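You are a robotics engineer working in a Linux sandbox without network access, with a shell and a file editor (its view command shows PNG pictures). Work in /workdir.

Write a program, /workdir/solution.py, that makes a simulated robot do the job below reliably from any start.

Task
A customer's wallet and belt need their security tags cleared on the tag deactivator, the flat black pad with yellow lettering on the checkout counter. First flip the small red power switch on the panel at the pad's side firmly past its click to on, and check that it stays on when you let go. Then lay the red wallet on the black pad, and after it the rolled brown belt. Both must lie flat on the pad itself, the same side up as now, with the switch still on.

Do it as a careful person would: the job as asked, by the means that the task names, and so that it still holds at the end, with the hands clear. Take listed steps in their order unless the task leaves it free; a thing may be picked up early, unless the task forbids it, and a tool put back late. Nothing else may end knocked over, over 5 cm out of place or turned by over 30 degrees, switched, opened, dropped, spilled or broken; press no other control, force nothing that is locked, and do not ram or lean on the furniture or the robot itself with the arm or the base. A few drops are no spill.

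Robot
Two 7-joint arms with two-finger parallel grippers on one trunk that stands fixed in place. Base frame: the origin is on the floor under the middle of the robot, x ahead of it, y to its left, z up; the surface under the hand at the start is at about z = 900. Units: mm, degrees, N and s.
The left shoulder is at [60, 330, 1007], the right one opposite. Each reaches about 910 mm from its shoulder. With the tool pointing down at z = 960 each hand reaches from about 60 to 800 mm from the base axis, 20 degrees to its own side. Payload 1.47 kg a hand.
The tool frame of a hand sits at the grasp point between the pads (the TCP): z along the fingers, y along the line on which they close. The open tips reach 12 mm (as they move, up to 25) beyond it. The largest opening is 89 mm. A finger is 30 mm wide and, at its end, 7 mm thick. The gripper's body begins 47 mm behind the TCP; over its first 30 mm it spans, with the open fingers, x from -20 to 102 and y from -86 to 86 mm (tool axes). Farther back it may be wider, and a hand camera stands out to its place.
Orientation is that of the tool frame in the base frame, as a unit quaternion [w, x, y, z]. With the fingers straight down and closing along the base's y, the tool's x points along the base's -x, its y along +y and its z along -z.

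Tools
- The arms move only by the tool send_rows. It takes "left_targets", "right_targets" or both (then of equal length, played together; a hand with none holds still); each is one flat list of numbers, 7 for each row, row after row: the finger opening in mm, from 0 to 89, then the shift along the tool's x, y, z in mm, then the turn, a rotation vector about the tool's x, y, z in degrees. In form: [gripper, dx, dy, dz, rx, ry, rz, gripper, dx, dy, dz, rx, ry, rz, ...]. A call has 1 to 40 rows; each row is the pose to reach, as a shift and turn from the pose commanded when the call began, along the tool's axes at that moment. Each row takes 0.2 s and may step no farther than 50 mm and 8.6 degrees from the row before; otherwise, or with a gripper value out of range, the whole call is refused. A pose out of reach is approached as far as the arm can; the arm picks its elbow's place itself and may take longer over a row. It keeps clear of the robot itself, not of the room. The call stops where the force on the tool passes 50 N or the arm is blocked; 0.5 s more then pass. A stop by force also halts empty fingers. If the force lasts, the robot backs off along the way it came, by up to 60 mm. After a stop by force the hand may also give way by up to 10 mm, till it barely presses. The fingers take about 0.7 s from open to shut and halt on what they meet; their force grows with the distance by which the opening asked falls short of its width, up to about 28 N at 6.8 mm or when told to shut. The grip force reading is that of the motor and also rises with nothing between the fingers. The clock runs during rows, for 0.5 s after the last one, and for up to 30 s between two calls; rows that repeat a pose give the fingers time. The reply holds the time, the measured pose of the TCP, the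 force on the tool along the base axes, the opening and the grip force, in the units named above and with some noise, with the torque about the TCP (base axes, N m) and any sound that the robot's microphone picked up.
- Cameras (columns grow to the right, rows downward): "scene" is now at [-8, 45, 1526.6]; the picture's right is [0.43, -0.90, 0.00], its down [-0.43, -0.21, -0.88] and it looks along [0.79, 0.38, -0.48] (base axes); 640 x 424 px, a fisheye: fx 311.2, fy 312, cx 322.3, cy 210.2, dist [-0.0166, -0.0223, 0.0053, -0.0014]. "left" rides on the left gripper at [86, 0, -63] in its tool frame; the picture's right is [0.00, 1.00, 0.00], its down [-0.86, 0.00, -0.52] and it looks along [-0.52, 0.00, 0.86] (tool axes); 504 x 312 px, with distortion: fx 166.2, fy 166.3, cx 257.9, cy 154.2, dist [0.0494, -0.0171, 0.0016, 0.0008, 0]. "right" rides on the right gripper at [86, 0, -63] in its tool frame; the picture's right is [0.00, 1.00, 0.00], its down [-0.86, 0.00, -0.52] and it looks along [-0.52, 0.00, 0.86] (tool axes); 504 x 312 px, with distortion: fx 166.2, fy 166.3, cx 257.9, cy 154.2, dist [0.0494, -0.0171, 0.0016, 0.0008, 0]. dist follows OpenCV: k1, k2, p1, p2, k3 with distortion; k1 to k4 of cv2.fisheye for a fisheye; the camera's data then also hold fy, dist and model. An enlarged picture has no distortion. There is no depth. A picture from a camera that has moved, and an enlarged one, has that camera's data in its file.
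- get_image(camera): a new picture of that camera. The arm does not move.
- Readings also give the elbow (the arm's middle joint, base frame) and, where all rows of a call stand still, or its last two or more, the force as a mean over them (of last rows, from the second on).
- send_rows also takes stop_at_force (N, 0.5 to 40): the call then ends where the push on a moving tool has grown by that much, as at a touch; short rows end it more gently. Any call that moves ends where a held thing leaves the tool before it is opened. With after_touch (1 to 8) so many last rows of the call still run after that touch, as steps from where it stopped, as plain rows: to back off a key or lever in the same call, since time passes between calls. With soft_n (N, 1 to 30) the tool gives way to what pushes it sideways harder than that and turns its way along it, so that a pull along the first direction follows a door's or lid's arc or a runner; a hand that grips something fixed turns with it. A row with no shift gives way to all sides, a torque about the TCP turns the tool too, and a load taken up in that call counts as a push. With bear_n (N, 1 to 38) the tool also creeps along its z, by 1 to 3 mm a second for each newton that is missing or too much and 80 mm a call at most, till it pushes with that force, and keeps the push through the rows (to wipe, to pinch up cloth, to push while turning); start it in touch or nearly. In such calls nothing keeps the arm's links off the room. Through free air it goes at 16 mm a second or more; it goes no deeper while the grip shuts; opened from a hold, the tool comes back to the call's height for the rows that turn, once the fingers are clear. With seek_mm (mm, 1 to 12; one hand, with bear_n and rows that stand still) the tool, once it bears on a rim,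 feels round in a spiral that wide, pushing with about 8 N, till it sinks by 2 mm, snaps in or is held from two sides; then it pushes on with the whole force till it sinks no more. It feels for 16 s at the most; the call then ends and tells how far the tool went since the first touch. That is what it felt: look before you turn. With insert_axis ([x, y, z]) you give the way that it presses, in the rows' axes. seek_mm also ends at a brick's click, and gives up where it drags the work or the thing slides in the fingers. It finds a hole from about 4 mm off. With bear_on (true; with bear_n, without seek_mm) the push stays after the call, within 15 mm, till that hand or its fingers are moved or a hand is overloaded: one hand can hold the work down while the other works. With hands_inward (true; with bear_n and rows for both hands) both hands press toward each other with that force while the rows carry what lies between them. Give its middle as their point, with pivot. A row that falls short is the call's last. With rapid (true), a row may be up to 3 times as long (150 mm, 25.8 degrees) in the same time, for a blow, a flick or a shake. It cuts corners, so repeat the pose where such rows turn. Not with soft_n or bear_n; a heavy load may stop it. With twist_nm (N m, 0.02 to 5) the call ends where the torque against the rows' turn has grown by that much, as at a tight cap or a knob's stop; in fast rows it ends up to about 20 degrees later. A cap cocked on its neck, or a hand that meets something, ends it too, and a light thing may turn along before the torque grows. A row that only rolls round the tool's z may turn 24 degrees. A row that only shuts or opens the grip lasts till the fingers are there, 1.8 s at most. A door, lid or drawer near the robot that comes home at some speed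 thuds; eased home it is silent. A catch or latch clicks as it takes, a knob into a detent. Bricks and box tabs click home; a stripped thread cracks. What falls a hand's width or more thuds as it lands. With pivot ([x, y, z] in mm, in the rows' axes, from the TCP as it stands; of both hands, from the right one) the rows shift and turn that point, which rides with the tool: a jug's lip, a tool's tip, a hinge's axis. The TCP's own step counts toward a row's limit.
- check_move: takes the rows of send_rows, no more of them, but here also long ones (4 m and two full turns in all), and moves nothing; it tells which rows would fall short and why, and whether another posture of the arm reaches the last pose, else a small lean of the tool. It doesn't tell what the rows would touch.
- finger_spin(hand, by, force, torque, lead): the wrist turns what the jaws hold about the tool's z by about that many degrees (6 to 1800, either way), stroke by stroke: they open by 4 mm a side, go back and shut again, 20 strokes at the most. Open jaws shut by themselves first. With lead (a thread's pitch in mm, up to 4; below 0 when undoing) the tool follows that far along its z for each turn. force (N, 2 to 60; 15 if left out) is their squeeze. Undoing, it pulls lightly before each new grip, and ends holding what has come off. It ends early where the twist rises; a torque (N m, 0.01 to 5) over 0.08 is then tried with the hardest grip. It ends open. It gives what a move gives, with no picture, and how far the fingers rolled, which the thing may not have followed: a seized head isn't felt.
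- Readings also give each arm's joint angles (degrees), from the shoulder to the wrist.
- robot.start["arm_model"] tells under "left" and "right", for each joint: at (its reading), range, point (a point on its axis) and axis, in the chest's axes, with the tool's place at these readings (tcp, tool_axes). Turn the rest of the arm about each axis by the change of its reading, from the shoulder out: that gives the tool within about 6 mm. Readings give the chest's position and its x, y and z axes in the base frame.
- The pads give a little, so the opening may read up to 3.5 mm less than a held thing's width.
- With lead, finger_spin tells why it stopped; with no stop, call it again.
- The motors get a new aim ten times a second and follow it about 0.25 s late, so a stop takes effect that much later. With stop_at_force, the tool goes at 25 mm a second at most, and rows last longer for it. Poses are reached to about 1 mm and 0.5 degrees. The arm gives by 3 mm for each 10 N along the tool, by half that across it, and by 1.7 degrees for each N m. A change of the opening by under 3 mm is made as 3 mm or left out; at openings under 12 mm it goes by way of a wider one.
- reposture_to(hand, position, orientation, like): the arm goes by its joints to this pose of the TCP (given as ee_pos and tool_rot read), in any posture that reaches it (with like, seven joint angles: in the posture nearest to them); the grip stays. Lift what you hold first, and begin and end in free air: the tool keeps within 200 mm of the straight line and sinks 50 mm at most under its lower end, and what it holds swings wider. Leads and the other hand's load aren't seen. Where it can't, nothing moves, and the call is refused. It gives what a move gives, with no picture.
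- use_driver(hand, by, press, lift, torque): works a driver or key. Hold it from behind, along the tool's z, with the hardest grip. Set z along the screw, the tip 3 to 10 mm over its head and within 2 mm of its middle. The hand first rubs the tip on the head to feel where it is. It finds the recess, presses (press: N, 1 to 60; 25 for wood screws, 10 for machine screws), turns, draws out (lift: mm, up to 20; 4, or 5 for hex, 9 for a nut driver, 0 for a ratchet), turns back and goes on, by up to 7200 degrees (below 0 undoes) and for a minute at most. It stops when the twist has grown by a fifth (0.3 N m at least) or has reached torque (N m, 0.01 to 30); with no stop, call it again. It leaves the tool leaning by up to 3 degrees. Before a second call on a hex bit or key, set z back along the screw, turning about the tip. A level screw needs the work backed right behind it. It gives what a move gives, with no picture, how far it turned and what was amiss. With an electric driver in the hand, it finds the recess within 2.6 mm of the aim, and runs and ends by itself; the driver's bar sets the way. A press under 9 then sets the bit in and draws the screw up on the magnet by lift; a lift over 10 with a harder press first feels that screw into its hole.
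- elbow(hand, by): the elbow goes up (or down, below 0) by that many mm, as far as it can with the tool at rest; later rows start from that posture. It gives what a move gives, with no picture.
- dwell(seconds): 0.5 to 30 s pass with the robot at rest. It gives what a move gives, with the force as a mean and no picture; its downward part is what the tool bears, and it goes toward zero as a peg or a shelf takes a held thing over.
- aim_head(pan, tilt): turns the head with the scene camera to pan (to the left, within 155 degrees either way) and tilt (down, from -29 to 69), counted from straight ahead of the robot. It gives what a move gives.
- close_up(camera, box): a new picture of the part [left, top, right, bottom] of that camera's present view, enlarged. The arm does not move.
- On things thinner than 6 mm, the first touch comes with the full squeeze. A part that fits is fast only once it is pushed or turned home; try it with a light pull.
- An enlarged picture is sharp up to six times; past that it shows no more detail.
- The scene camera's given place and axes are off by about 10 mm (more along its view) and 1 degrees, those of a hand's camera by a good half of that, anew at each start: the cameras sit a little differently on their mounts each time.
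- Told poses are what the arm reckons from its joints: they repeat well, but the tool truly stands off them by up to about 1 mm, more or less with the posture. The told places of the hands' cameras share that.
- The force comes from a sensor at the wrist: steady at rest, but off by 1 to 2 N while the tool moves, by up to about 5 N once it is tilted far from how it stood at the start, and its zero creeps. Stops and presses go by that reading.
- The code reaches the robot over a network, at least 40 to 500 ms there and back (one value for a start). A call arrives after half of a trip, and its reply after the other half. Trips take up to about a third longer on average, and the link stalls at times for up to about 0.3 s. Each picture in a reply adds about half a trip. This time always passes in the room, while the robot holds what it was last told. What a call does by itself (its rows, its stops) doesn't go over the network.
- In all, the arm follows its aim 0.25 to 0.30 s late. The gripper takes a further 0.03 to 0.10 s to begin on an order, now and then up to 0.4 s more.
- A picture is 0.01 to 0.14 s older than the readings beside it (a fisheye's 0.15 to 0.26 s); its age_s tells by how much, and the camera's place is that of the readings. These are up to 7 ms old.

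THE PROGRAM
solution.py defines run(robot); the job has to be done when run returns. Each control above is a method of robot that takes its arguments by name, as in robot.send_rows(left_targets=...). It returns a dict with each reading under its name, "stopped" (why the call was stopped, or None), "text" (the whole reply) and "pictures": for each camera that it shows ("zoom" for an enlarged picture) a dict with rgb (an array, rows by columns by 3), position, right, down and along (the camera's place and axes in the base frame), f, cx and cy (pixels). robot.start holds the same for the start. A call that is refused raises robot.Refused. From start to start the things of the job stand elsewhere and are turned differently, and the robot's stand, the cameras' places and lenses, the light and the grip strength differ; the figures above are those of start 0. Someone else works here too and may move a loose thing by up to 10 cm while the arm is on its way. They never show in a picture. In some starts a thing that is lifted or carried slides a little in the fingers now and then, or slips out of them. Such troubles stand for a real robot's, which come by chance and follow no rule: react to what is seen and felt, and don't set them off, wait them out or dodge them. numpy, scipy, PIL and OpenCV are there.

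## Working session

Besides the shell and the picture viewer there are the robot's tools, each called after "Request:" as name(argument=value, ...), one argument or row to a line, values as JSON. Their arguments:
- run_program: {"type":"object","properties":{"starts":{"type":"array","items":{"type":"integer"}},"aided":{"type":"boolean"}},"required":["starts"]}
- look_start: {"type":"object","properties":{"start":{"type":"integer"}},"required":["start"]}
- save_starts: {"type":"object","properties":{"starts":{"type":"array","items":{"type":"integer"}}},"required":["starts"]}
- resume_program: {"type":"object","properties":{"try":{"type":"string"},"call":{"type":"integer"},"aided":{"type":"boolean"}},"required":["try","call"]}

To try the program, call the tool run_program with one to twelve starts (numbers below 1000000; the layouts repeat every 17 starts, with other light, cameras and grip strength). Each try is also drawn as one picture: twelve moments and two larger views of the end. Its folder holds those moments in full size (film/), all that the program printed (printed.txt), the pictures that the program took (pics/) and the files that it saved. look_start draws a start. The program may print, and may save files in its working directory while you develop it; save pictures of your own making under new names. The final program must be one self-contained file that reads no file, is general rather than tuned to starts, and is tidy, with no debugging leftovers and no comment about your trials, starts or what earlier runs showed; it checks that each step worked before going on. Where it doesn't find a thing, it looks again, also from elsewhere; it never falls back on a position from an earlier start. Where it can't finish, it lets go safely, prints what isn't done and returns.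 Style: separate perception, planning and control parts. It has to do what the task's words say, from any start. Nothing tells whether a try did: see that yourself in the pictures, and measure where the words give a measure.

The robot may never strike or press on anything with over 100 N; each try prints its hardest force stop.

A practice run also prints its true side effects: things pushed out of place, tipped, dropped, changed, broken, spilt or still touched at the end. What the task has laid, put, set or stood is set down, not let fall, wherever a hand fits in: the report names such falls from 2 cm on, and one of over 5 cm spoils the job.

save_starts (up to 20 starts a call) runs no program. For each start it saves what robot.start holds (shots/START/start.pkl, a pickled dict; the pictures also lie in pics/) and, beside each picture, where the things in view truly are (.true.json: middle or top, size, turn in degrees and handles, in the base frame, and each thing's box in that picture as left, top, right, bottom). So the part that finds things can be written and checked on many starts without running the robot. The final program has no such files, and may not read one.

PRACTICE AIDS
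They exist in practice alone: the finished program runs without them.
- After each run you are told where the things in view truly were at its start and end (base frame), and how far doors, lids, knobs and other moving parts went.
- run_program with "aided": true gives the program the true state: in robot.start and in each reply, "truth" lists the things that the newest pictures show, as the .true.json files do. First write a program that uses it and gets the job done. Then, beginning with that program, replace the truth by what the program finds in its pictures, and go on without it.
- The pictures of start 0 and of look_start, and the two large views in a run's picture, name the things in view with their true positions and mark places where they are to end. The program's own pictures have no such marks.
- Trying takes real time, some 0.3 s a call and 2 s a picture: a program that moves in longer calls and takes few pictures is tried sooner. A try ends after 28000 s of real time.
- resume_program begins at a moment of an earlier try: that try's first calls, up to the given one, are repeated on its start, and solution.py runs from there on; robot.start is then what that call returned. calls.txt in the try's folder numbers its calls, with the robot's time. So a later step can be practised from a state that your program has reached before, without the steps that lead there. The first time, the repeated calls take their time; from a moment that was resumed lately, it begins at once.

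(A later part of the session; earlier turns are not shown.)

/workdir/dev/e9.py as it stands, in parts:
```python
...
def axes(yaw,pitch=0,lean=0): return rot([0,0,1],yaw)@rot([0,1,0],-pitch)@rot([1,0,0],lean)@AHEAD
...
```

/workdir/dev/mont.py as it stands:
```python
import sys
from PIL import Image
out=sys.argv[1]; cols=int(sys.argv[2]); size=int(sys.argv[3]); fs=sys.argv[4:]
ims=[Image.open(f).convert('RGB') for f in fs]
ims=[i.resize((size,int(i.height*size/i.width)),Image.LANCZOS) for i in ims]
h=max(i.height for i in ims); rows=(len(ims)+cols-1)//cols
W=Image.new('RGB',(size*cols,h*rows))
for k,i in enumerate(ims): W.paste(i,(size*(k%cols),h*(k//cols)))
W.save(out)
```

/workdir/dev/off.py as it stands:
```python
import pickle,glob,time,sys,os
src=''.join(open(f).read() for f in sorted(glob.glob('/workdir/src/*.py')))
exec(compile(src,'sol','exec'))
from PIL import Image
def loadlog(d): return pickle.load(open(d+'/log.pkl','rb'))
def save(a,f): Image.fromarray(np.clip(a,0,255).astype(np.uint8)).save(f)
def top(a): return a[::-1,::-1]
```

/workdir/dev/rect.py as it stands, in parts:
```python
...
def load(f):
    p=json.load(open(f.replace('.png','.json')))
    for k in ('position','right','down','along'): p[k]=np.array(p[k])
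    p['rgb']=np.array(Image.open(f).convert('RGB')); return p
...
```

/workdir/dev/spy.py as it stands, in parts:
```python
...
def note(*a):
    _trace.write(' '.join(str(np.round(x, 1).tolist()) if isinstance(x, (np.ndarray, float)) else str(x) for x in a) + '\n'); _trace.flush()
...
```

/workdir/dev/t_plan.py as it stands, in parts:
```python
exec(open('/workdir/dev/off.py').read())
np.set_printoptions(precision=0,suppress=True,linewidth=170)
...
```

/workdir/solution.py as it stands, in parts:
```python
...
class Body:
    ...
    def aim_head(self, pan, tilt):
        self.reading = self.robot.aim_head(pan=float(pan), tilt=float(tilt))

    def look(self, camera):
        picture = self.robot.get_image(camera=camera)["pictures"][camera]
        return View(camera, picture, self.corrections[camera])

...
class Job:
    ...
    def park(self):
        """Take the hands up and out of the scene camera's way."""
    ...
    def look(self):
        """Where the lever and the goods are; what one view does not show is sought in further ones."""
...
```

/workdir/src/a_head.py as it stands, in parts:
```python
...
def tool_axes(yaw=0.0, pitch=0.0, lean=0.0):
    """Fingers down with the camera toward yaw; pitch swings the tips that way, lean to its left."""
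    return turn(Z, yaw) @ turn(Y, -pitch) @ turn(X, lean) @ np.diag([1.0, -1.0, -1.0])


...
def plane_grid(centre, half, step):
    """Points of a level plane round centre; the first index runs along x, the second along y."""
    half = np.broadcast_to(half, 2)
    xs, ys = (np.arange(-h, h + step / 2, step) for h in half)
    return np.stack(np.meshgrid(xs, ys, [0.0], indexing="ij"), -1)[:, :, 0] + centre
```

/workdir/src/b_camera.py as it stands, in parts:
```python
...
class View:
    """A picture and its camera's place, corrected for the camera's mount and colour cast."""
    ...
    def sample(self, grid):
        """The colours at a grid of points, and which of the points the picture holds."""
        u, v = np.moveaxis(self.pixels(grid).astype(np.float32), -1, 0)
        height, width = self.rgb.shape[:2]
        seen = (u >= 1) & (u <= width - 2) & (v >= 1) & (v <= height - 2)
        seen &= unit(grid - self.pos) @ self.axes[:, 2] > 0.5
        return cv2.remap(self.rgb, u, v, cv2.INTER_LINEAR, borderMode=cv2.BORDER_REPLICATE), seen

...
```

```bash
cd /workdir && ls runs/020_start38/film | head -20 && python dev/mont.py pics/m.png 2 640 runs/020_start38/film/$(ls runs/020_start38/film | sed -n 6p) runs/020_start36/film/$(ls runs/020_start36/film | sed -n 6p) runs/020_start39/film/$(ls runs/020_start39/film | sed -n 6p) runs/020_start38/film/$(ls runs/020_start38/film | sed -n 1p); python - <<'E'
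import json,glob
names={}
for f in glob.glob('/workdir/shots/*/pics/*.true.json'):
    d=json.load(open(f)); d=d if isinstance(d,list) else d.get('things',d)
    for t in d: names[t['name']]=names.get(t['name'],0)+1
print(names)
E
```

```text
00_0s.png
01_13s.png
02_28s.png
03_46s.png
04_59s.png
05_68s.png
06_84s.png
07_98s.png
08_106s.png
09_120s.png
10_129s.png
11_138s.png
{'tagged wallet': 51, 'tag deactivator pad': 51, 'tagged belt': 51, 'priced polish tin': 45, 'tag deactivator power switch': 18, 'cash register clear key': 6, 'cash register drawer': 6, 'cash register cash key': 3}
```

View /workdir/pics/m.png

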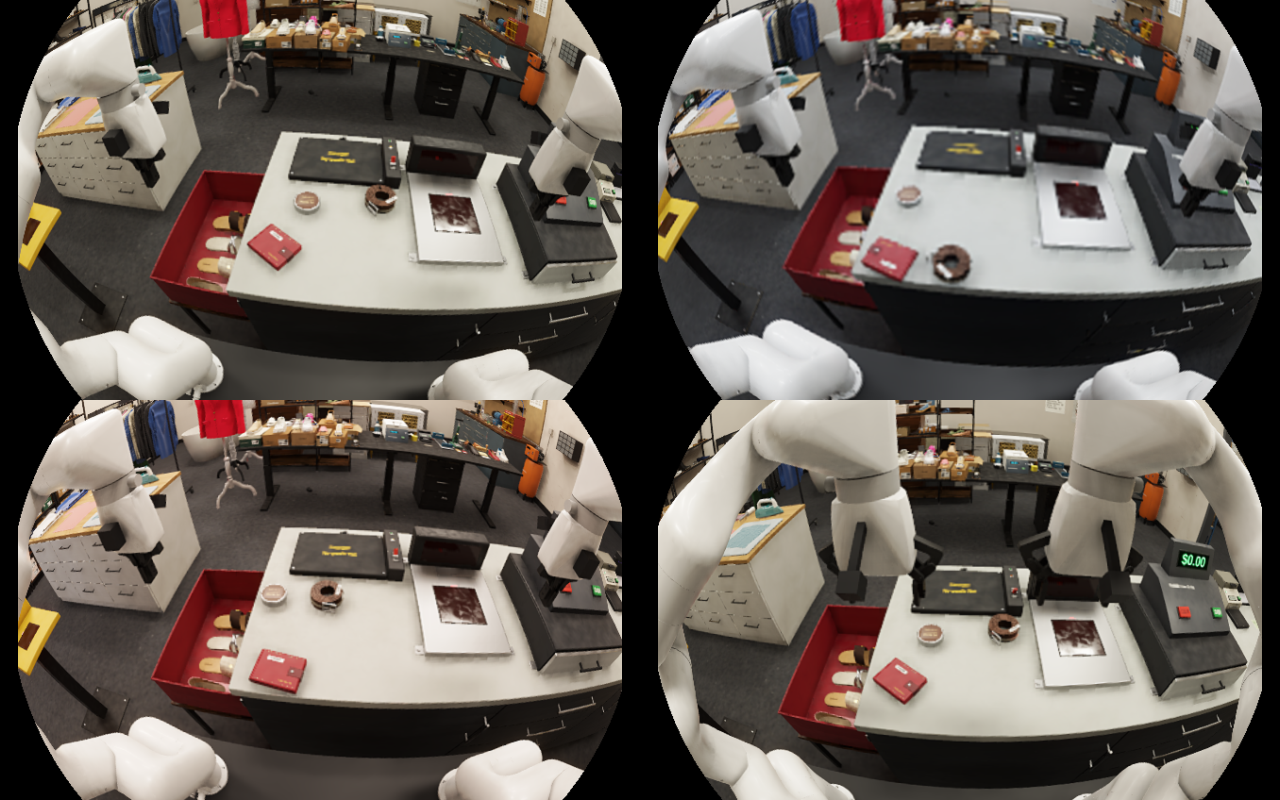

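```bash
cd /workdir && cat > dev/e14.py <<'E'
def run(robot):
    job=Job(robot); b=job.body
    job.park()
    note(b.reading['left_elbow'],b.reading['right_elbow'],b.reading['left_joint angles'])
    for pan,tilt in ((90,25),(150,25),(-150,25),(-90,25),(150,65),(100,65)):
        b.aim_head(pan,tilt); b.look('scene')
E
cat src/*.py dev/e14.py dev/spy.py > solution.py
```

```text
(no output)
```

Request:
run_program(
  starts=[39,36],
  aided=true,
)

```text
start 39: the program ran to its end; ended at 23 s after 14 calls; force stops 0; side effects: none; picture: runs/021_start39/film.png
truly, at the start (base frame, mm): tag deactivator power switch middle [704.0, -145.0, 964.0], turned to -25.0 degrees (shut -25.0, open 25.0); tagged wallet middle [313.0, 148.0, 909.0], turned -100.0 degrees; tag deactivator pad top [760.0, 30.0, 922.0], turned -90.0 degrees; tagged belt middle [560.0, 56.0, 917.0], turned -9.0 degrees; priced polish tin middle [550.0, 206.0, 912.0], turned -90.0 degrees
truly, at the end (base frame, mm): tagged wallet middle [313.0, 148.0, 909.0], turned -100.0 degrees; tag deactivator pad top [760.0, 30.0, 922.0], turned -90.0 degrees; tagged belt middle [560.0, 56.0, 917.0], turned -9.0 degrees; priced polish tin middle [550.0, 206.0, 912.0], turned -90.0 degrees
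truly, parts that move: tag deactivator power switch turns from -25 (shut) to 25 (open) degrees: -25 at the start, -25 to -25 on the way, -25 at the end; cash register clear key slides from 0 (shut) to 5 (open) mm: -0 at the start, -0 to -0 on the way, -0 at the end

start 36: the program ran to its end; ended at 25 s after 14 calls; force stops 0; side effects: none; picture: runs/021_start36/film.png
truly, at the start (base frame, mm): tagged wallet middle [356.0, 221.0, 909.0], turned 73.0 degrees; tag deactivator pad top [810.0, 80.0, 922.0], turned -90.0 degrees; tagged belt middle [354.0, 69.0, 917.0], turned -133.0 degrees; cash register clear key middle [567.0, -610.0, 1057.0], slid to -0.0 (shut 0.0, open 5.0); priced polish tin middle [568.0, 220.0, 912.0], turned -90.0 degrees; cash register drawer middle [474.0, -700.0, 931.0], slid to 0.0 (shut 0.0, open 260.0); cash register cash key middle [567.0, -790.0, 1057.0], slid to -0.0 (shut 0.0, open 5.0)
truly, at the end (base frame, mm): tagged wallet middle [356.0, 221.0, 909.0], turned 73.0 degrees; tag deactivator pad top [810.0, 80.0, 922.0], turned -90.0 degrees; tagged belt middle [354.0, 69.0, 917.0], turned -133.0 degrees; priced polish tin middle [568.0, 220.0, 912.0], turned -90.0 degrees
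truly, parts that move: cash register clear key slides from 0 (shut) to 5 (open) mm: -0 at the start, -0 to -0 on the way, -0 at the end; cash register drawer slides from 0 (shut) to 260 (open) mm: 0 at the start, 0 to 0 on the way, 0 at the end; cash register cash key slides from 0 (shut) to 5 (open) mm: -0 at the start, -0 to -0 on the way, -0 at the end
```

```bash
cd /workdir && head -3 runs/021_start39/trace.txt | cut -c1-200; ls runs/021_start39/pics | head -30; python dev/mont.py pics/m.png 3 520 $(ls runs/021_start39/pics/*scene.png | tail -6)
```

```text
1 reposture_to t 3.4 l[300.0, 350.2, 1219.5] F[0.0, -0.1, 0.1] o88.7/0.1 J[-5.4, -36.0, 0.2, 105.7, 0.2, 110.2, -5.0]  
2 reposture_to t 6.8 r[299.3, -349.7, 1219.9] F[0.3, -0.1, 0.1] o88.7/0.0 J[-4.1, -36.1, -0.3, 105.7, -0.2, 110.3, -4.3]  
[-69.0, 318.0, 1275.1] [-69.7, -321.0, 1275.1] [-5.4, -36.0, 0.3, 105.7, 0.2, 110.3, -5.1]
000_left.json
000_left.png
000_right.json
000_right.png
000_scene.json
000_scene.png
005_scene.json
005_scene.png
007_scene.json
007_scene.png
009_scene.json
009_scene.png
011_scene.json
011_scene.png
013_scene.json
013_scene.png
015_scene.json
015_scene.png
```

View /workdir/pics/m.png

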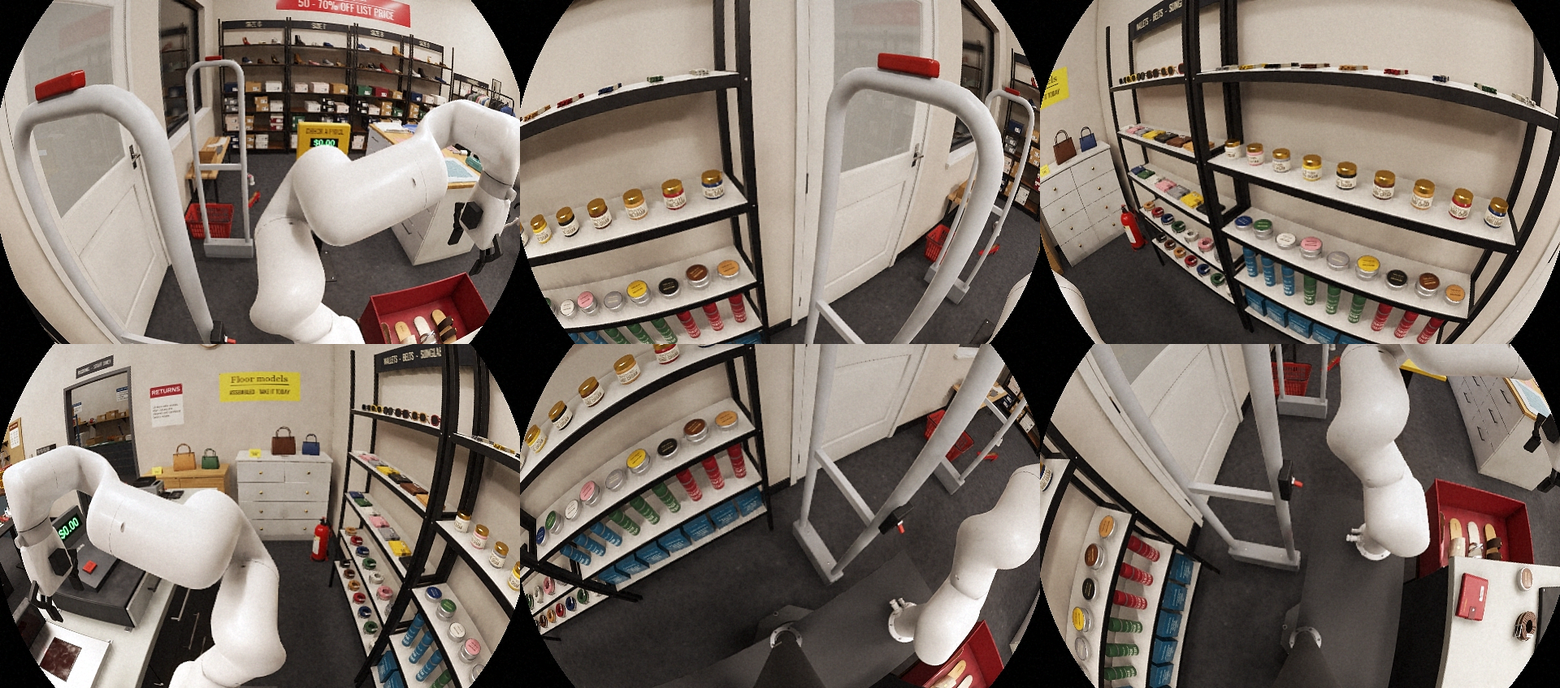

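```bash
cd /workdir && cat > dev/t_gate.py <<'E'
exec(open('/workdir/dev/off.py').read())
ims=[]
for d in ('runs/021_start39','runs/021_start36'):
    log=loadlog(d); v=View('scene',log[4]['pic']); print(v.pos)
    for z in (60,):
        C=np.array([-250.,350,z]); c,s=v.sample(plane_grid(C,350,1.0)); c=np.ascontiguousarray(top(c*s[...,None]))
        for x in range(-600,101,100): cv2.line(c,(0,100-x),(700,100-x),(0,200,255),1); cv2.putText(c,str(x),(0,100-x),0,0.4,(255,255,0))
        for y in range(0,701,100): cv2.line(c,(700-y,0),(700-y,700),(0,200,255),1); cv2.putText(c,str(y),(700-y,690),0,0.4,(255,255,0))
        ims.append(c)
save(np.hstack(ims),'pics/m.png')
E
python dev/t_gate.py
```

```text
[-160.1   33.6 1470.4]
[-160.3   33.5 1470.5]
```

View /workdir/pics/m.png

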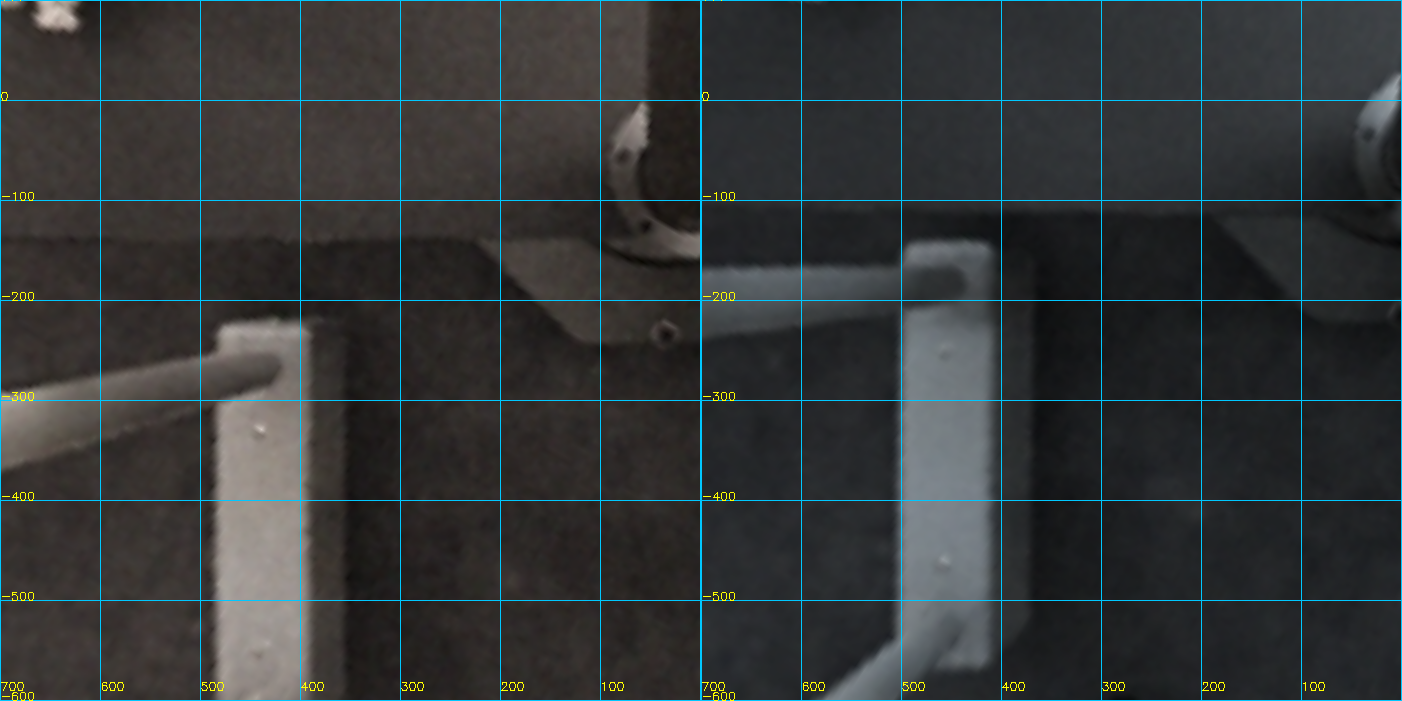

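```bash
cd /workdir && cat > dev/kin.py <<'E'
import pickle,numpy as np
from scipy.spatial.transform import Rotation
from scipy.optimize import least_squares
_st=pickle.load(open('/workdir/shots/0/start.pkl','rb'))
class Arm:
    def __init__(s,hand):
        m=_st['arm_model'][hand]; s.at=np.array(m['at']); s.P=np.array(m['point'])+(0,0,1007.1); s.A=np.array(m['axis']); s.A/=np.linalg.norm(s.A,axis=1)[:,None]
        s.tcp=np.array(m['tcp'])+(0,0,1007.1); s.T=np.array(m['tool_axes']).T; s.rng=np.array(m['range'])
    def fk(s,q):
        R=np.eye(3); t=np.zeros(3); P=[];A=[]
        Rs=Rotation.from_rotvec(s.A*(q-s.at)[:,None],degrees=True).as_matrix()
        for p,a,r in zip(s.P,s.A,Rs):
            P.append(R@p+t); A.append(R@a); t=t+R@(p-r@p); R=R@r
        return R@s.tcp+t,R@s.T,np.array(P),np.array(A)
    def step(s,q,pos,axes,it=6):
        q=np.array(q,float)
        for _ in range(it):
            p,R,P,A=s.fk(q); J=np.vstack([np.cross(A,p-P).T/1000,A.T])
            e=np.r_[(pos-p)/1000,Rotation.from_matrix(axes@R.T).as_rotvec()]
            q=np.clip(q+np.degrees(J.T@np.linalg.solve(J@J.T+1e-5*np.eye(6),e)),*s.rng.T)
        return q
    def solve(s,pos,axes,elbow,q0):
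        def f(q):
            p,R,P,A=s.fk(q); return np.r_[pos-p,300*Rotation.from_matrix(axes@R.T).as_rotvec(),0.01*(P[3]-elbow)]
        return least_squares(f,q0,bounds=s.rng.T).x
E
cat > dev/t_kin.py <<'E'
exec(open('/workdir/dev/off.py').read()); exec(open('/workdir/dev/kin.py').read())
np.set_printoptions(precision=0,suppress=True,linewidth=170)
a=Arm('left')
print(a.fk(np.array([-5.4, -36.0, 0.3, 105.7, 0.2, 110.3, -5.1]))[2][[2,3]])
for pos in ((340,350,1200),):
  for el in ((0,330,1300),(0,480,1260),(30,560,1200),(60,610,1100)):
    for q0 in ([0,-40,0,110,0,108,0],[-90,40,90,110,0,108,0],[60,-40,-60,110,0,108,0]):
        q=a.solve(np.array(pos,float),tool_axes(),np.array(el),np.array(q0,float)); print(el,q,a.fk(q)[2][3],a.fk(q)[2][2])
for s in range(17):
    st=pickle.load(open(f'shots/{s}/start.pkl','rb')); print(s,np.array(st['left_ee_pos']),np.array(st['left_elbow']),np.array(st['left_joint angles']))
E
python dev/t_kin.py
```

```text
[[-111.  314. 1244.]
 [ -69.  317. 1275.]]
(0, 330, 1300) [ -2. -31.  -1. 106.  -1. 105.  -3.] [ -47.  327. 1285.] [ -92.  325. 1258.]
(0, 330, 1300) [-175.   31.  175.  106.   -3.  105.   -0.] [ -47.  344. 1284.] [ -92.  343. 1257.]
(0, 330, 1300) [ -2. -31.  -1. 106.  -1. 105.  -3.] [ -47.  327. 1285.] [ -92.  325. 1258.]
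(0, 480, 1260) [ 57. -42. -31. 105. -22. 111.  25.] [  -6.  482. 1255.] [ -46.  495. 1225.]
(0, 480, 1260) [-123.   42.  149.  105.  -22.  111.   25.] [  -6.  482. 1255.] [ -46.  495. 1225.]
(0, 480, 1260) [ 57. -42. -31. 105. -22. 111.  25.] [  -6.  482. 1255.] [ -46.  495. 1225.]
(30, 560, 1200) [ 80. -53. -35. 103. -32. 120.  40.] [  54.  539. 1219.] [  20.  559. 1185.]
(30, 560, 1200) [-100.   53.  145.  103.  -32.  120.   40.] [  54.  539. 1219.] [  20.  559. 1185.]
(30, 560, 1200) [ 80. -53. -35. 103. -32. 120.  40.] [  54.  539. 1219.] [  20.  559. 1185.]
(60, 610, 1100) [ 96. -61. -34. 101. -38. 129.  52.] [ 114.  562. 1186.] [  88.  586. 1147.]
(60, 610, 1100) [-84.  61. 146. 101. -38. 129.  52.] [ 114.  562. 1186.] [  88.  586. 1147.]
(60, 610, 1100) [ 96. -61. -34. 101. -38. 129.  52.] [ 114.  562. 1186.] [  88.  586. 1147.]
0 [ 360.  155. 1252.] [  59.  366. 1303.] [  58.  -16.  -20.   83.   -6.  111. -144.]
1 [ 286.  145. 1317.] [  49.  348. 1304.] [  46.  -14.   -5.   69.   -1.  125. -139.]
2 [ 363.  147. 1245.] [  83.  387. 1298.] [  82.  -19.  -36.   84.  -12.  111. -137.]
3 [ 364.  143. 1188.] [  53.  394. 1298.] [  64.  -21.  -24.   99.   -8.  100. -140.]
4 [ 369.  130. 1230.] [  67.  362. 1303.] [  64.  -14.  -24.   86.   -6.  107. -141.]
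5 [ 365.  142. 1222.] [  57.  373. 1302.] [  60.  -17.  -21.   90.   -6.  106. -142.]
6 [ 311.   78. 1282.] [  64.  320. 1304.] [  39.   -8.    5.   71.    1.  117. -136.]
7 [ 314.   64. 1239.] [  51.  333. 1305.] [  41.  -12.    4.   83.    1.  108. -134.]
8 [ 354.  169. 1256.] [  66.  389. 1299.] [  71.  -19.  -29.   84.  -10.  113. -140.]
9 [ 373.  118. 1235.] [  63.  335. 1305.] [  42.  -10.   -6.   83.   -1.  108. -145.]
10 [ 374.  116. 1240.] [  66.  332. 1305.] [  41.  -10.   -6.   81.   -1.  108. -145.]
11 [ 304.  100. 1296.] [  62.  330. 1305.] [  44.  -10.   -1.   70.   -0.  120. -137.]
12 [ 364.  144. 1187.] [  49.  390. 1298.] [  61.  -21.  -22.   99.   -8.  100. -140.]
13 [ 303.  104. 1269.] [  39.  343. 1304.] [  38.  -15.    3.   80.    1.  114. -138.]
14 [ 382.   85. 1220.] [  73.  317. 1304.] [  32.   -7.    4.   82.    0.  105. -143.]
15 [ 300.  112. 1258.] [  30.  355. 1302.] [  41.  -18.    1.   85.    0.  112. -138.]
16 [ 307.   89. 1268.] [  52.  338. 1304.] [  44.  -12.   -0.   78.    0.  114. -136.]
```

```bash
cd /workdir && wc -l src/*.py dev/* && cat src/a_head.py src/d_plan.py
```

```text
   129 src/a_head.py
   134 src/b_camera.py
   155 src/c_things.py
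   164 src/d_plan.py
   102 src/e_control.py
   217 src/f_job.py
     1 dev/build.sh
   680 dev/cal.pkl
    12 dev/cal2.pkl
    44 dev/calib_off.py
    19 dev/e1.py
    14 dev/e10.py
    17 dev/e11.py
    11 dev/e12.py
    21 dev/e13.py
     6 dev/e14.py
    22 dev/e2.py
    23 dev/e3.py
    23 dev/e4.py
    13 dev/e5.py
    47 dev/e6.py
    44 dev/e7.py
    37 dev/e8.py
    23 dev/e9.py
    25 dev/kin.py
    69 dev/lib.py
     9 dev/mont.py
     1 dev/mounts.pkl
     7 dev/off.py
    19 dev/rect.py
    34 dev/spy.py
    17 dev/summ.py
    36 dev/t_all.py
    15 dev/t_cal.py
    15 dev/t_cl.py
    26 dev/t_col.py
    31 dev/t_col2.py
    10 dev/t_gate.py
    10 dev/t_kin.py
    14 dev/t_plan.py
    13 dev/t_sil.py
    12 dev/t_view.py
  2321 total
"""Switch the tag deactivator on, then lay the wallet and the belt on its pad.

The wallet is wider than a gripper opens, so both hands carry it between their shut
fingertips. The belt is taken by its wall, with one finger in its hole.

Parts: geometry, perception (pictures to places), planning (places to poses),
control (poses to rows), and the job that ties them together. Units: mm, degrees, N.
"""
from collections import namedtuple
from itertools import chain, combinations, product

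import cv2
import numpy as np
from scipy.optimize import least_squares, minimize
from scipy.spatial import cKDTree
from scipy.spatial.transform import Rotation

# The things of the job.
COUNTER_Z = 900.0
PAD_SIZE = np.array([210.0, 290.0, 22.0])    # depth, width, height
PANEL_SIZE = np.array([210.0, 58.0, 46.0])
LEVER_HEIGHT = 68.0                          # middle of the switch's lever over the counter
WALLET_SIZE = np.array([114.0, 90.0, 19.0])
BELT_SIZE = np.array([94.0, 94.0, 34.0])
BELT_RADIUS, HOLE_RADIUS = BELT_SIZE[0] / 2, 21.0

# The robot.
SIDES = {"left": 1, "right": -1}
WIDE_OPEN = 89.0
FINGER_WIDTH, FINGER_THICKNESS = 30.0, 7.0
SHUT_TIPS = 24.0                             # nearly shut tips reach this far beyond the TCP
SHOULDER = np.array([60.0, 330.0, 1007.0])   # the left one
ARM_LENGTH = 649.0                           # from the shoulder to the wrist's last bend ...
WRIST_BACK, WRIST_ASIDE = 247.0, 76.0        # ... which lies this far behind and beside the TCP
MAX_ROWS = 40


class Setback(Exception):
    """A step did not work; it may be tried again from a new look."""


# ----------------------------------------------------------------------------------------
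# Geometry
# ----------------------------------------------------------------------------------------

Pose = namedtuple("Pose", "pos axes")
X, Y, Z = np.eye(3)


def turn(axis, degrees):
    return Rotation.from_rotvec(np.asarray(axis) * degrees, degrees=True).as_matrix()


def turn_between(axes, other):
    """The rotation vector, about the first axes, that leads to the other axes."""
    return Rotation.from_matrix(axes.T @ other).as_rotvec(degrees=True)


def tool_axes(yaw=0.0, pitch=0.0, lean=0.0):
    """Fingers down with the camera toward yaw; pitch swings the tips that way, lean to its left."""
    return turn(Z, yaw) @ turn(Y, -pitch) @ turn(X, lean) @ np.diag([1.0, -1.0, -1.0])


def heading(yaw):
    return turn(Z, yaw) @ X


def bearing(vector):
    return np.degrees(np.arctan2(vector[1], vector[0]))


def wrap(angle, period=360.0):
    return (angle + period / 2) % period - period / 2


def at_height(point, z):
    return np.array([point[0], point[1], z], float)


def unit(vectors):
    return vectors / np.linalg.norm(vectors, axis=-1, keepdims=True)


class Thing(namedtuple("Thing", "top yaw size rounding")):
    """A level block with rounded corners, placed by the middle of its top."""

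    def point(self, x, y, z=0.0):
        return self.top + turn(Z, self.yaw) @ (x, y, z)

    def local(self, points):
        return (np.asarray(points) - self.top) @ turn(Z, self.yaw)

    def outline(self):
        corners = np.where(COMPASS < 0, -1, 1) * (*(self.size[:2] / 2 - self.rounding), 0.0)
        return self.top + (corners + self.rounding * COMPASS) @ turn(Z, self.yaw).T

    def gap(self, points):
        """How far the points lie outside the outline, seen from above; below zero inside it."""
        beyond = np.abs(self.local(points)[..., :2]) - (self.size[:2] / 2 - self.rounding)
        return np.linalg.norm(np.maximum(beyond, 0), axis=-1) + np.minimum(beyond.max(-1), 0) - self.rounding


COMPASS = np.array([heading(yaw) for yaw in range(5, 360, 10)])


def pad_at(top, yaw):
    return Thing(top, yaw, PAD_SIZE, 0.0)


def wallet_at(top, yaw):
    return Thing(top, yaw, WALLET_SIZE, 5.0)


def belt_at(top):
    return Thing(top, 0.0, BELT_SIZE, BELT_RADIUS)


def panel_of(pad):
    return Thing(pad.point(0, -(PAD_SIZE[1] + PANEL_SIZE[1]) / 2, PANEL_SIZE[2] - PAD_SIZE[2]),
                 pad.yaw, PANEL_SIZE, 0.0)


def plane_grid(centre, half, step):
    """Points of a level plane round centre; the first index runs along x, the second along y."""
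    half = np.broadcast_to(half, 2)
    xs, ys = (np.arange(-h, h + step / 2, step) for h in half)
    return np.stack(np.meshgrid(xs, ys, [0.0], indexing="ij"), -1)[:, :, 0] + centre


# ----------------------------------------------------------------------------------------
# Planning
# ----------------------------------------------------------------------------------------

PINCH_LEAN, PINCH_PITCH = 16.0, 25.0   # the hands lean apart and back, for room and for reach
PINCH_DEPTH = 12.0                     # the tips' lowest corners stand this far under the wallet's top
PINCH_GAP = 9.0                        # the tips come down this far beside the wallet
BELT_OPENING = 54.0                    # puts the inner finger in the middle of the belt's hole
BELT_DEPTH = 21.0
CARRY_Z = COUNTER_Z + 45.0             # carried things pass over all that lies on the counter
EDGE_MARGIN = 15.0                     # things are laid this far within the pad's edge
ROOMY = 18.0                           # more room than this is not sought

Scene = namedtuple("Scene", "pad lever wallet belt clutter")


class Pinch(namedtuple("Pinch", "top yaw width")):
    """Both shut hands facing yaw, with their tips a width apart to either side of a wallet's top."""

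    def poses(self):
        poses = {}
        for hand, side in SIDES.items():
            axes = tool_axes(self.yaw, PINCH_PITCH, -side * PINCH_LEAN)
            inner_edge = axes @ (0, side * FINGER_THICKNESS, SHUT_TIPS)
            lowest_corner = axes @ (-FINGER_WIDTH / 2, -side * FINGER_THICKNESS, SHUT_TIPS)
            place = self.top + side * self.width / 2 * heading(self.yaw + 90) - inner_edge
            poses[hand] = Pose(at_height(place, self.top[2] - PINCH_DEPTH - lowest_corner[2]), axes)
        return poses

    def changed(self, up=0.0, gap=0.0):
        return Pinch(self.top + up * Z, self.yaw, self.width + 2 * gap)

    def tracks_to(self, goal, step):
        """Each hand's poses on the way to another pinch, at most step mm or half as many degrees apart."""
        count = int(max(np.linalg.norm(goal.top - self.top), abs(goal.width - self.width) / 2,
                        2 * abs(goal.yaw - self.yaw), step * abs(goal.yaw - self.yaw) / 8) / step) + 1
        stages = [Pinch(*(old + share * (new - old) for old, new in zip(self, goal))).poses()
                  for share in np.linspace(0, 1, count + 1)[1:]]
        return {hand: [stage[hand] for stage in stages] for hand in SIDES}


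class WallGrip(namedtuple("WallGrip", "top yaw pitch")):
    """The left hand facing yaw, astride the left wall of a belt with that top."""

    def poses(self):
        inner_face = np.sqrt(HOLE_RADIUS ** 2 - (FINGER_WIDTH / 2) ** 2)   # where a flat finger meets the hole
        middle = self.top - BELT_DEPTH / 2 * Z + (inner_face + BELT_RADIUS) / 2 * heading(self.yaw + 90)
        axes = tool_axes(self.yaw, self.pitch)
        return {"left": Pose(middle - (SHUT_TIPS - BELT_DEPTH / 2) * axes[:, 2], axes)}

    def changed(self, up):
        return self._replace(top=self.top + up * Z)


class Room:
    """What the hands have to keep clear of while they handle one of the goods."""

    def __init__(self, scene, handled):
        pad, panel = scene.pad, panel_of(scene.pad)
        lever = Thing(scene.lever + 15 * Z, pad.yaw, np.array([22.0, 12.0, 30.0]), 0.0)
        scanner = Thing(panel.point(60, -145, 90), pad.yaw, np.array([210.0, 210.0, 135.0]), 0.0)
        goods = [thing for thing in (scene.wallet, scene.belt) if thing is not None]
        self.blocks = [pad, panel, lever, scanner] + [thing for thing in goods if thing is not handled]
        smeared = [thing.gap(scene.clutter) < thing.size[2] + 5 for thing in (pad, panel, *goods)]
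        self.clutter = cKDTree(scene.clutter[~np.any(smeared, 0), :2])

    def clearance(self, hold, opening):
        """The hands' least distance from all that rises above the surface on which they work."""
        points = np.vstack([hand_points(pose, opening) for pose in hold.poses().values()])
        beside = np.array([self.clutter.query(points[:, :2])[0]] + [block.gap(points) for block in self.blocks])
        above = points[:, 2] - np.array([[COUNTER_Z + BELT_SIZE[2]]] + [block.top[2:] for block in self.blocks])
        distances = np.where(above > 0, np.hypot(np.maximum(beside, 0), 1.5 * above), beside)
        return np.min(distances[above.min(1) < 2.0])


def hand_points(pose, opening):
    """Points all over the outside of a gripper."""
    half = opening / 2
    profile = np.array([(15, half + 7, 24), (15, half + 13, 14), (15, half + 19, -20),
                        (8, half + 51, -38), (22, 50, -47), (37, 50, -150)])
    edge = np.linspace(profile[:-1], profile[1:], 5).reshape(-1, 3)
    points = [edge * (x, y, 1) for x, y in product((-1, 0, 1), (-1, 1))]
    camera_and_box = [*product((75, 110), (-16, 16), (-60,)), *product((-56,), (-18, 18), (-83,))]
    return pose.pos + np.vstack([*points, camera_and_box]) @ pose.axes.T


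def shoulder(hand):
    return SHOULDER * (1, SIDES[hand], 1)


def spare_reach(poses):
    """How much farther the arms could stretch at these poses."""
    x, y, z = np.transpose([(pose.pos - shoulder(hand)) @ pose.axes - WRIST_BACK * Z for hand, pose in poses.items()])
    return ARM_LENGTH - np.max(np.hypot(np.hypot(x, y) - WRIST_ASIDE, z))


def switch_poses(pad, lever, along, up=0.0):
    """The shut right hand, the front of its tips so far along the lever's way from the lever's middle."""
    axes = tool_axes(pad.yaw, 22.0)
    return {"right": Pose(lever + along * heading(pad.yaw) + up * Z - axes @ (FINGER_WIDTH / 2, 0, SHUT_TIPS), axes)}


def withdrawn(hand, pose, rise):
    """The pose raised, and drawn back if the arm would not reach there."""
    raised = pose._replace(pos=pose.pos + rise * Z)
    lacking = max(3.0 - spare_reach({hand: raised}), 0.0)
    return raised._replace(pos=raised.pos - 1.3 * lacking * heading(bearing(pose.pos - shoulder(hand))))


def pad_margin(pad, thing):
    """How far within the pad's edge the whole thing lies."""
    return -np.max(pad.gap(thing.outline()))


def apart(wallet, belt):
    return wallet.gap(belt.top) - BELT_RADIUS


def laid_on(pad, thing, y):
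    """The thing laid near the pad's front edge, where the arms still reach, y left of its middle."""
    depth = -np.min((thing.outline() - thing.top) @ heading(pad.yaw))
    return thing._replace(top=pad.point(depth + EDGE_MARGIN - PAD_SIZE[0] / 2, y, thing.size[2]))


def belt_place(pad, wallet):
    """The place left of the wallet that has most room to it and to the pad's edge."""
    places = [laid_on(pad, belt_at(pad.top), y) for y in range(90, 50, -2)]
    return max(places, key=lambda belt: min(apart(wallet, belt), -pad.gap(belt.point(0, BELT_RADIUS)), ROOMY + 4))


def carry_route(pad, start, end, height):
    """The holds from lifting a thing of that height to setting it down; it enters the pad from the front."""
    x, y, _ = pad.local(end.top)
    before = end._replace(top=pad.point(max(-PAD_SIZE[0] / 2 - 65, min(pad.local(start.top)[0], x)), y))
    high = max(CARRY_Z + height, start.top[2] + 20)
    return [hold.changed(up=high - hold.top[2]) for hold in (start, before, end)] + [end]


def wallet_routes(scene, wallet):
    """Routes that pinch the wallet across or lengthwise and lay it on the pad's right part, the best first."""
    room, pad, ahead = Room(scene, scene.wallet), scene.pad, bearing(wallet.top)
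    rated = []
    for quarter in (0, 1):
        start = Pinch(wallet.top, ahead + wrap(wallet.yaw + 90 * quarter - ahead, 180.0), WALLET_SIZE[1 - quarter])
        yaw = pad.yaw - 10.0                                     # draws the right hand back from the lever
        end = Pinch(laid_on(pad, wallet_at(pad.top, yaw - 90 * quarter), 12.0 - start.width / 2).top, yaw, start.width)
        merit = min(room.clearance(start.changed(gap=PINCH_GAP), 0.0), ROOMY) - 0.3 * max(abs(start.yaw - ahead) - 35, 0)
        rated.append((merit - 2 * quarter, [start] + carry_route(pad, start, end, WALLET_SIZE[2])))
    return [route for _, route in sorted(rated, key=lambda entry: -entry[0])]


def belt_routes(scene, belt):
    """Routes that take the belt by its wall, as upright as the reach allows, the best first."""
    room, place = Room(scene, scene.belt), belt_place(scene.pad, scene.wallet)
    rated = []
    for swing, pitch in product(range(-60, 61, 20), range(0, 25, 2)):
        start = WallGrip(belt.top, bearing(belt.top - SHOULDER) + swing, pitch)
        end = WallGrip(place.top, bearing(place.top - SHOULDER), pitch)
        route = [start] + carry_route(scene.pad, start, end, BELT_SIZE[2])
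        if min(spare_reach(hold.poses()) for hold in route) > 5:
            rated.append((min(room.clearance(start, BELT_OPENING), ROOMY) - 0.05 * abs(swing - 10) - pitch, route))
    return [route for _, route in sorted(rated, key=lambda entry: -entry[0])]
```

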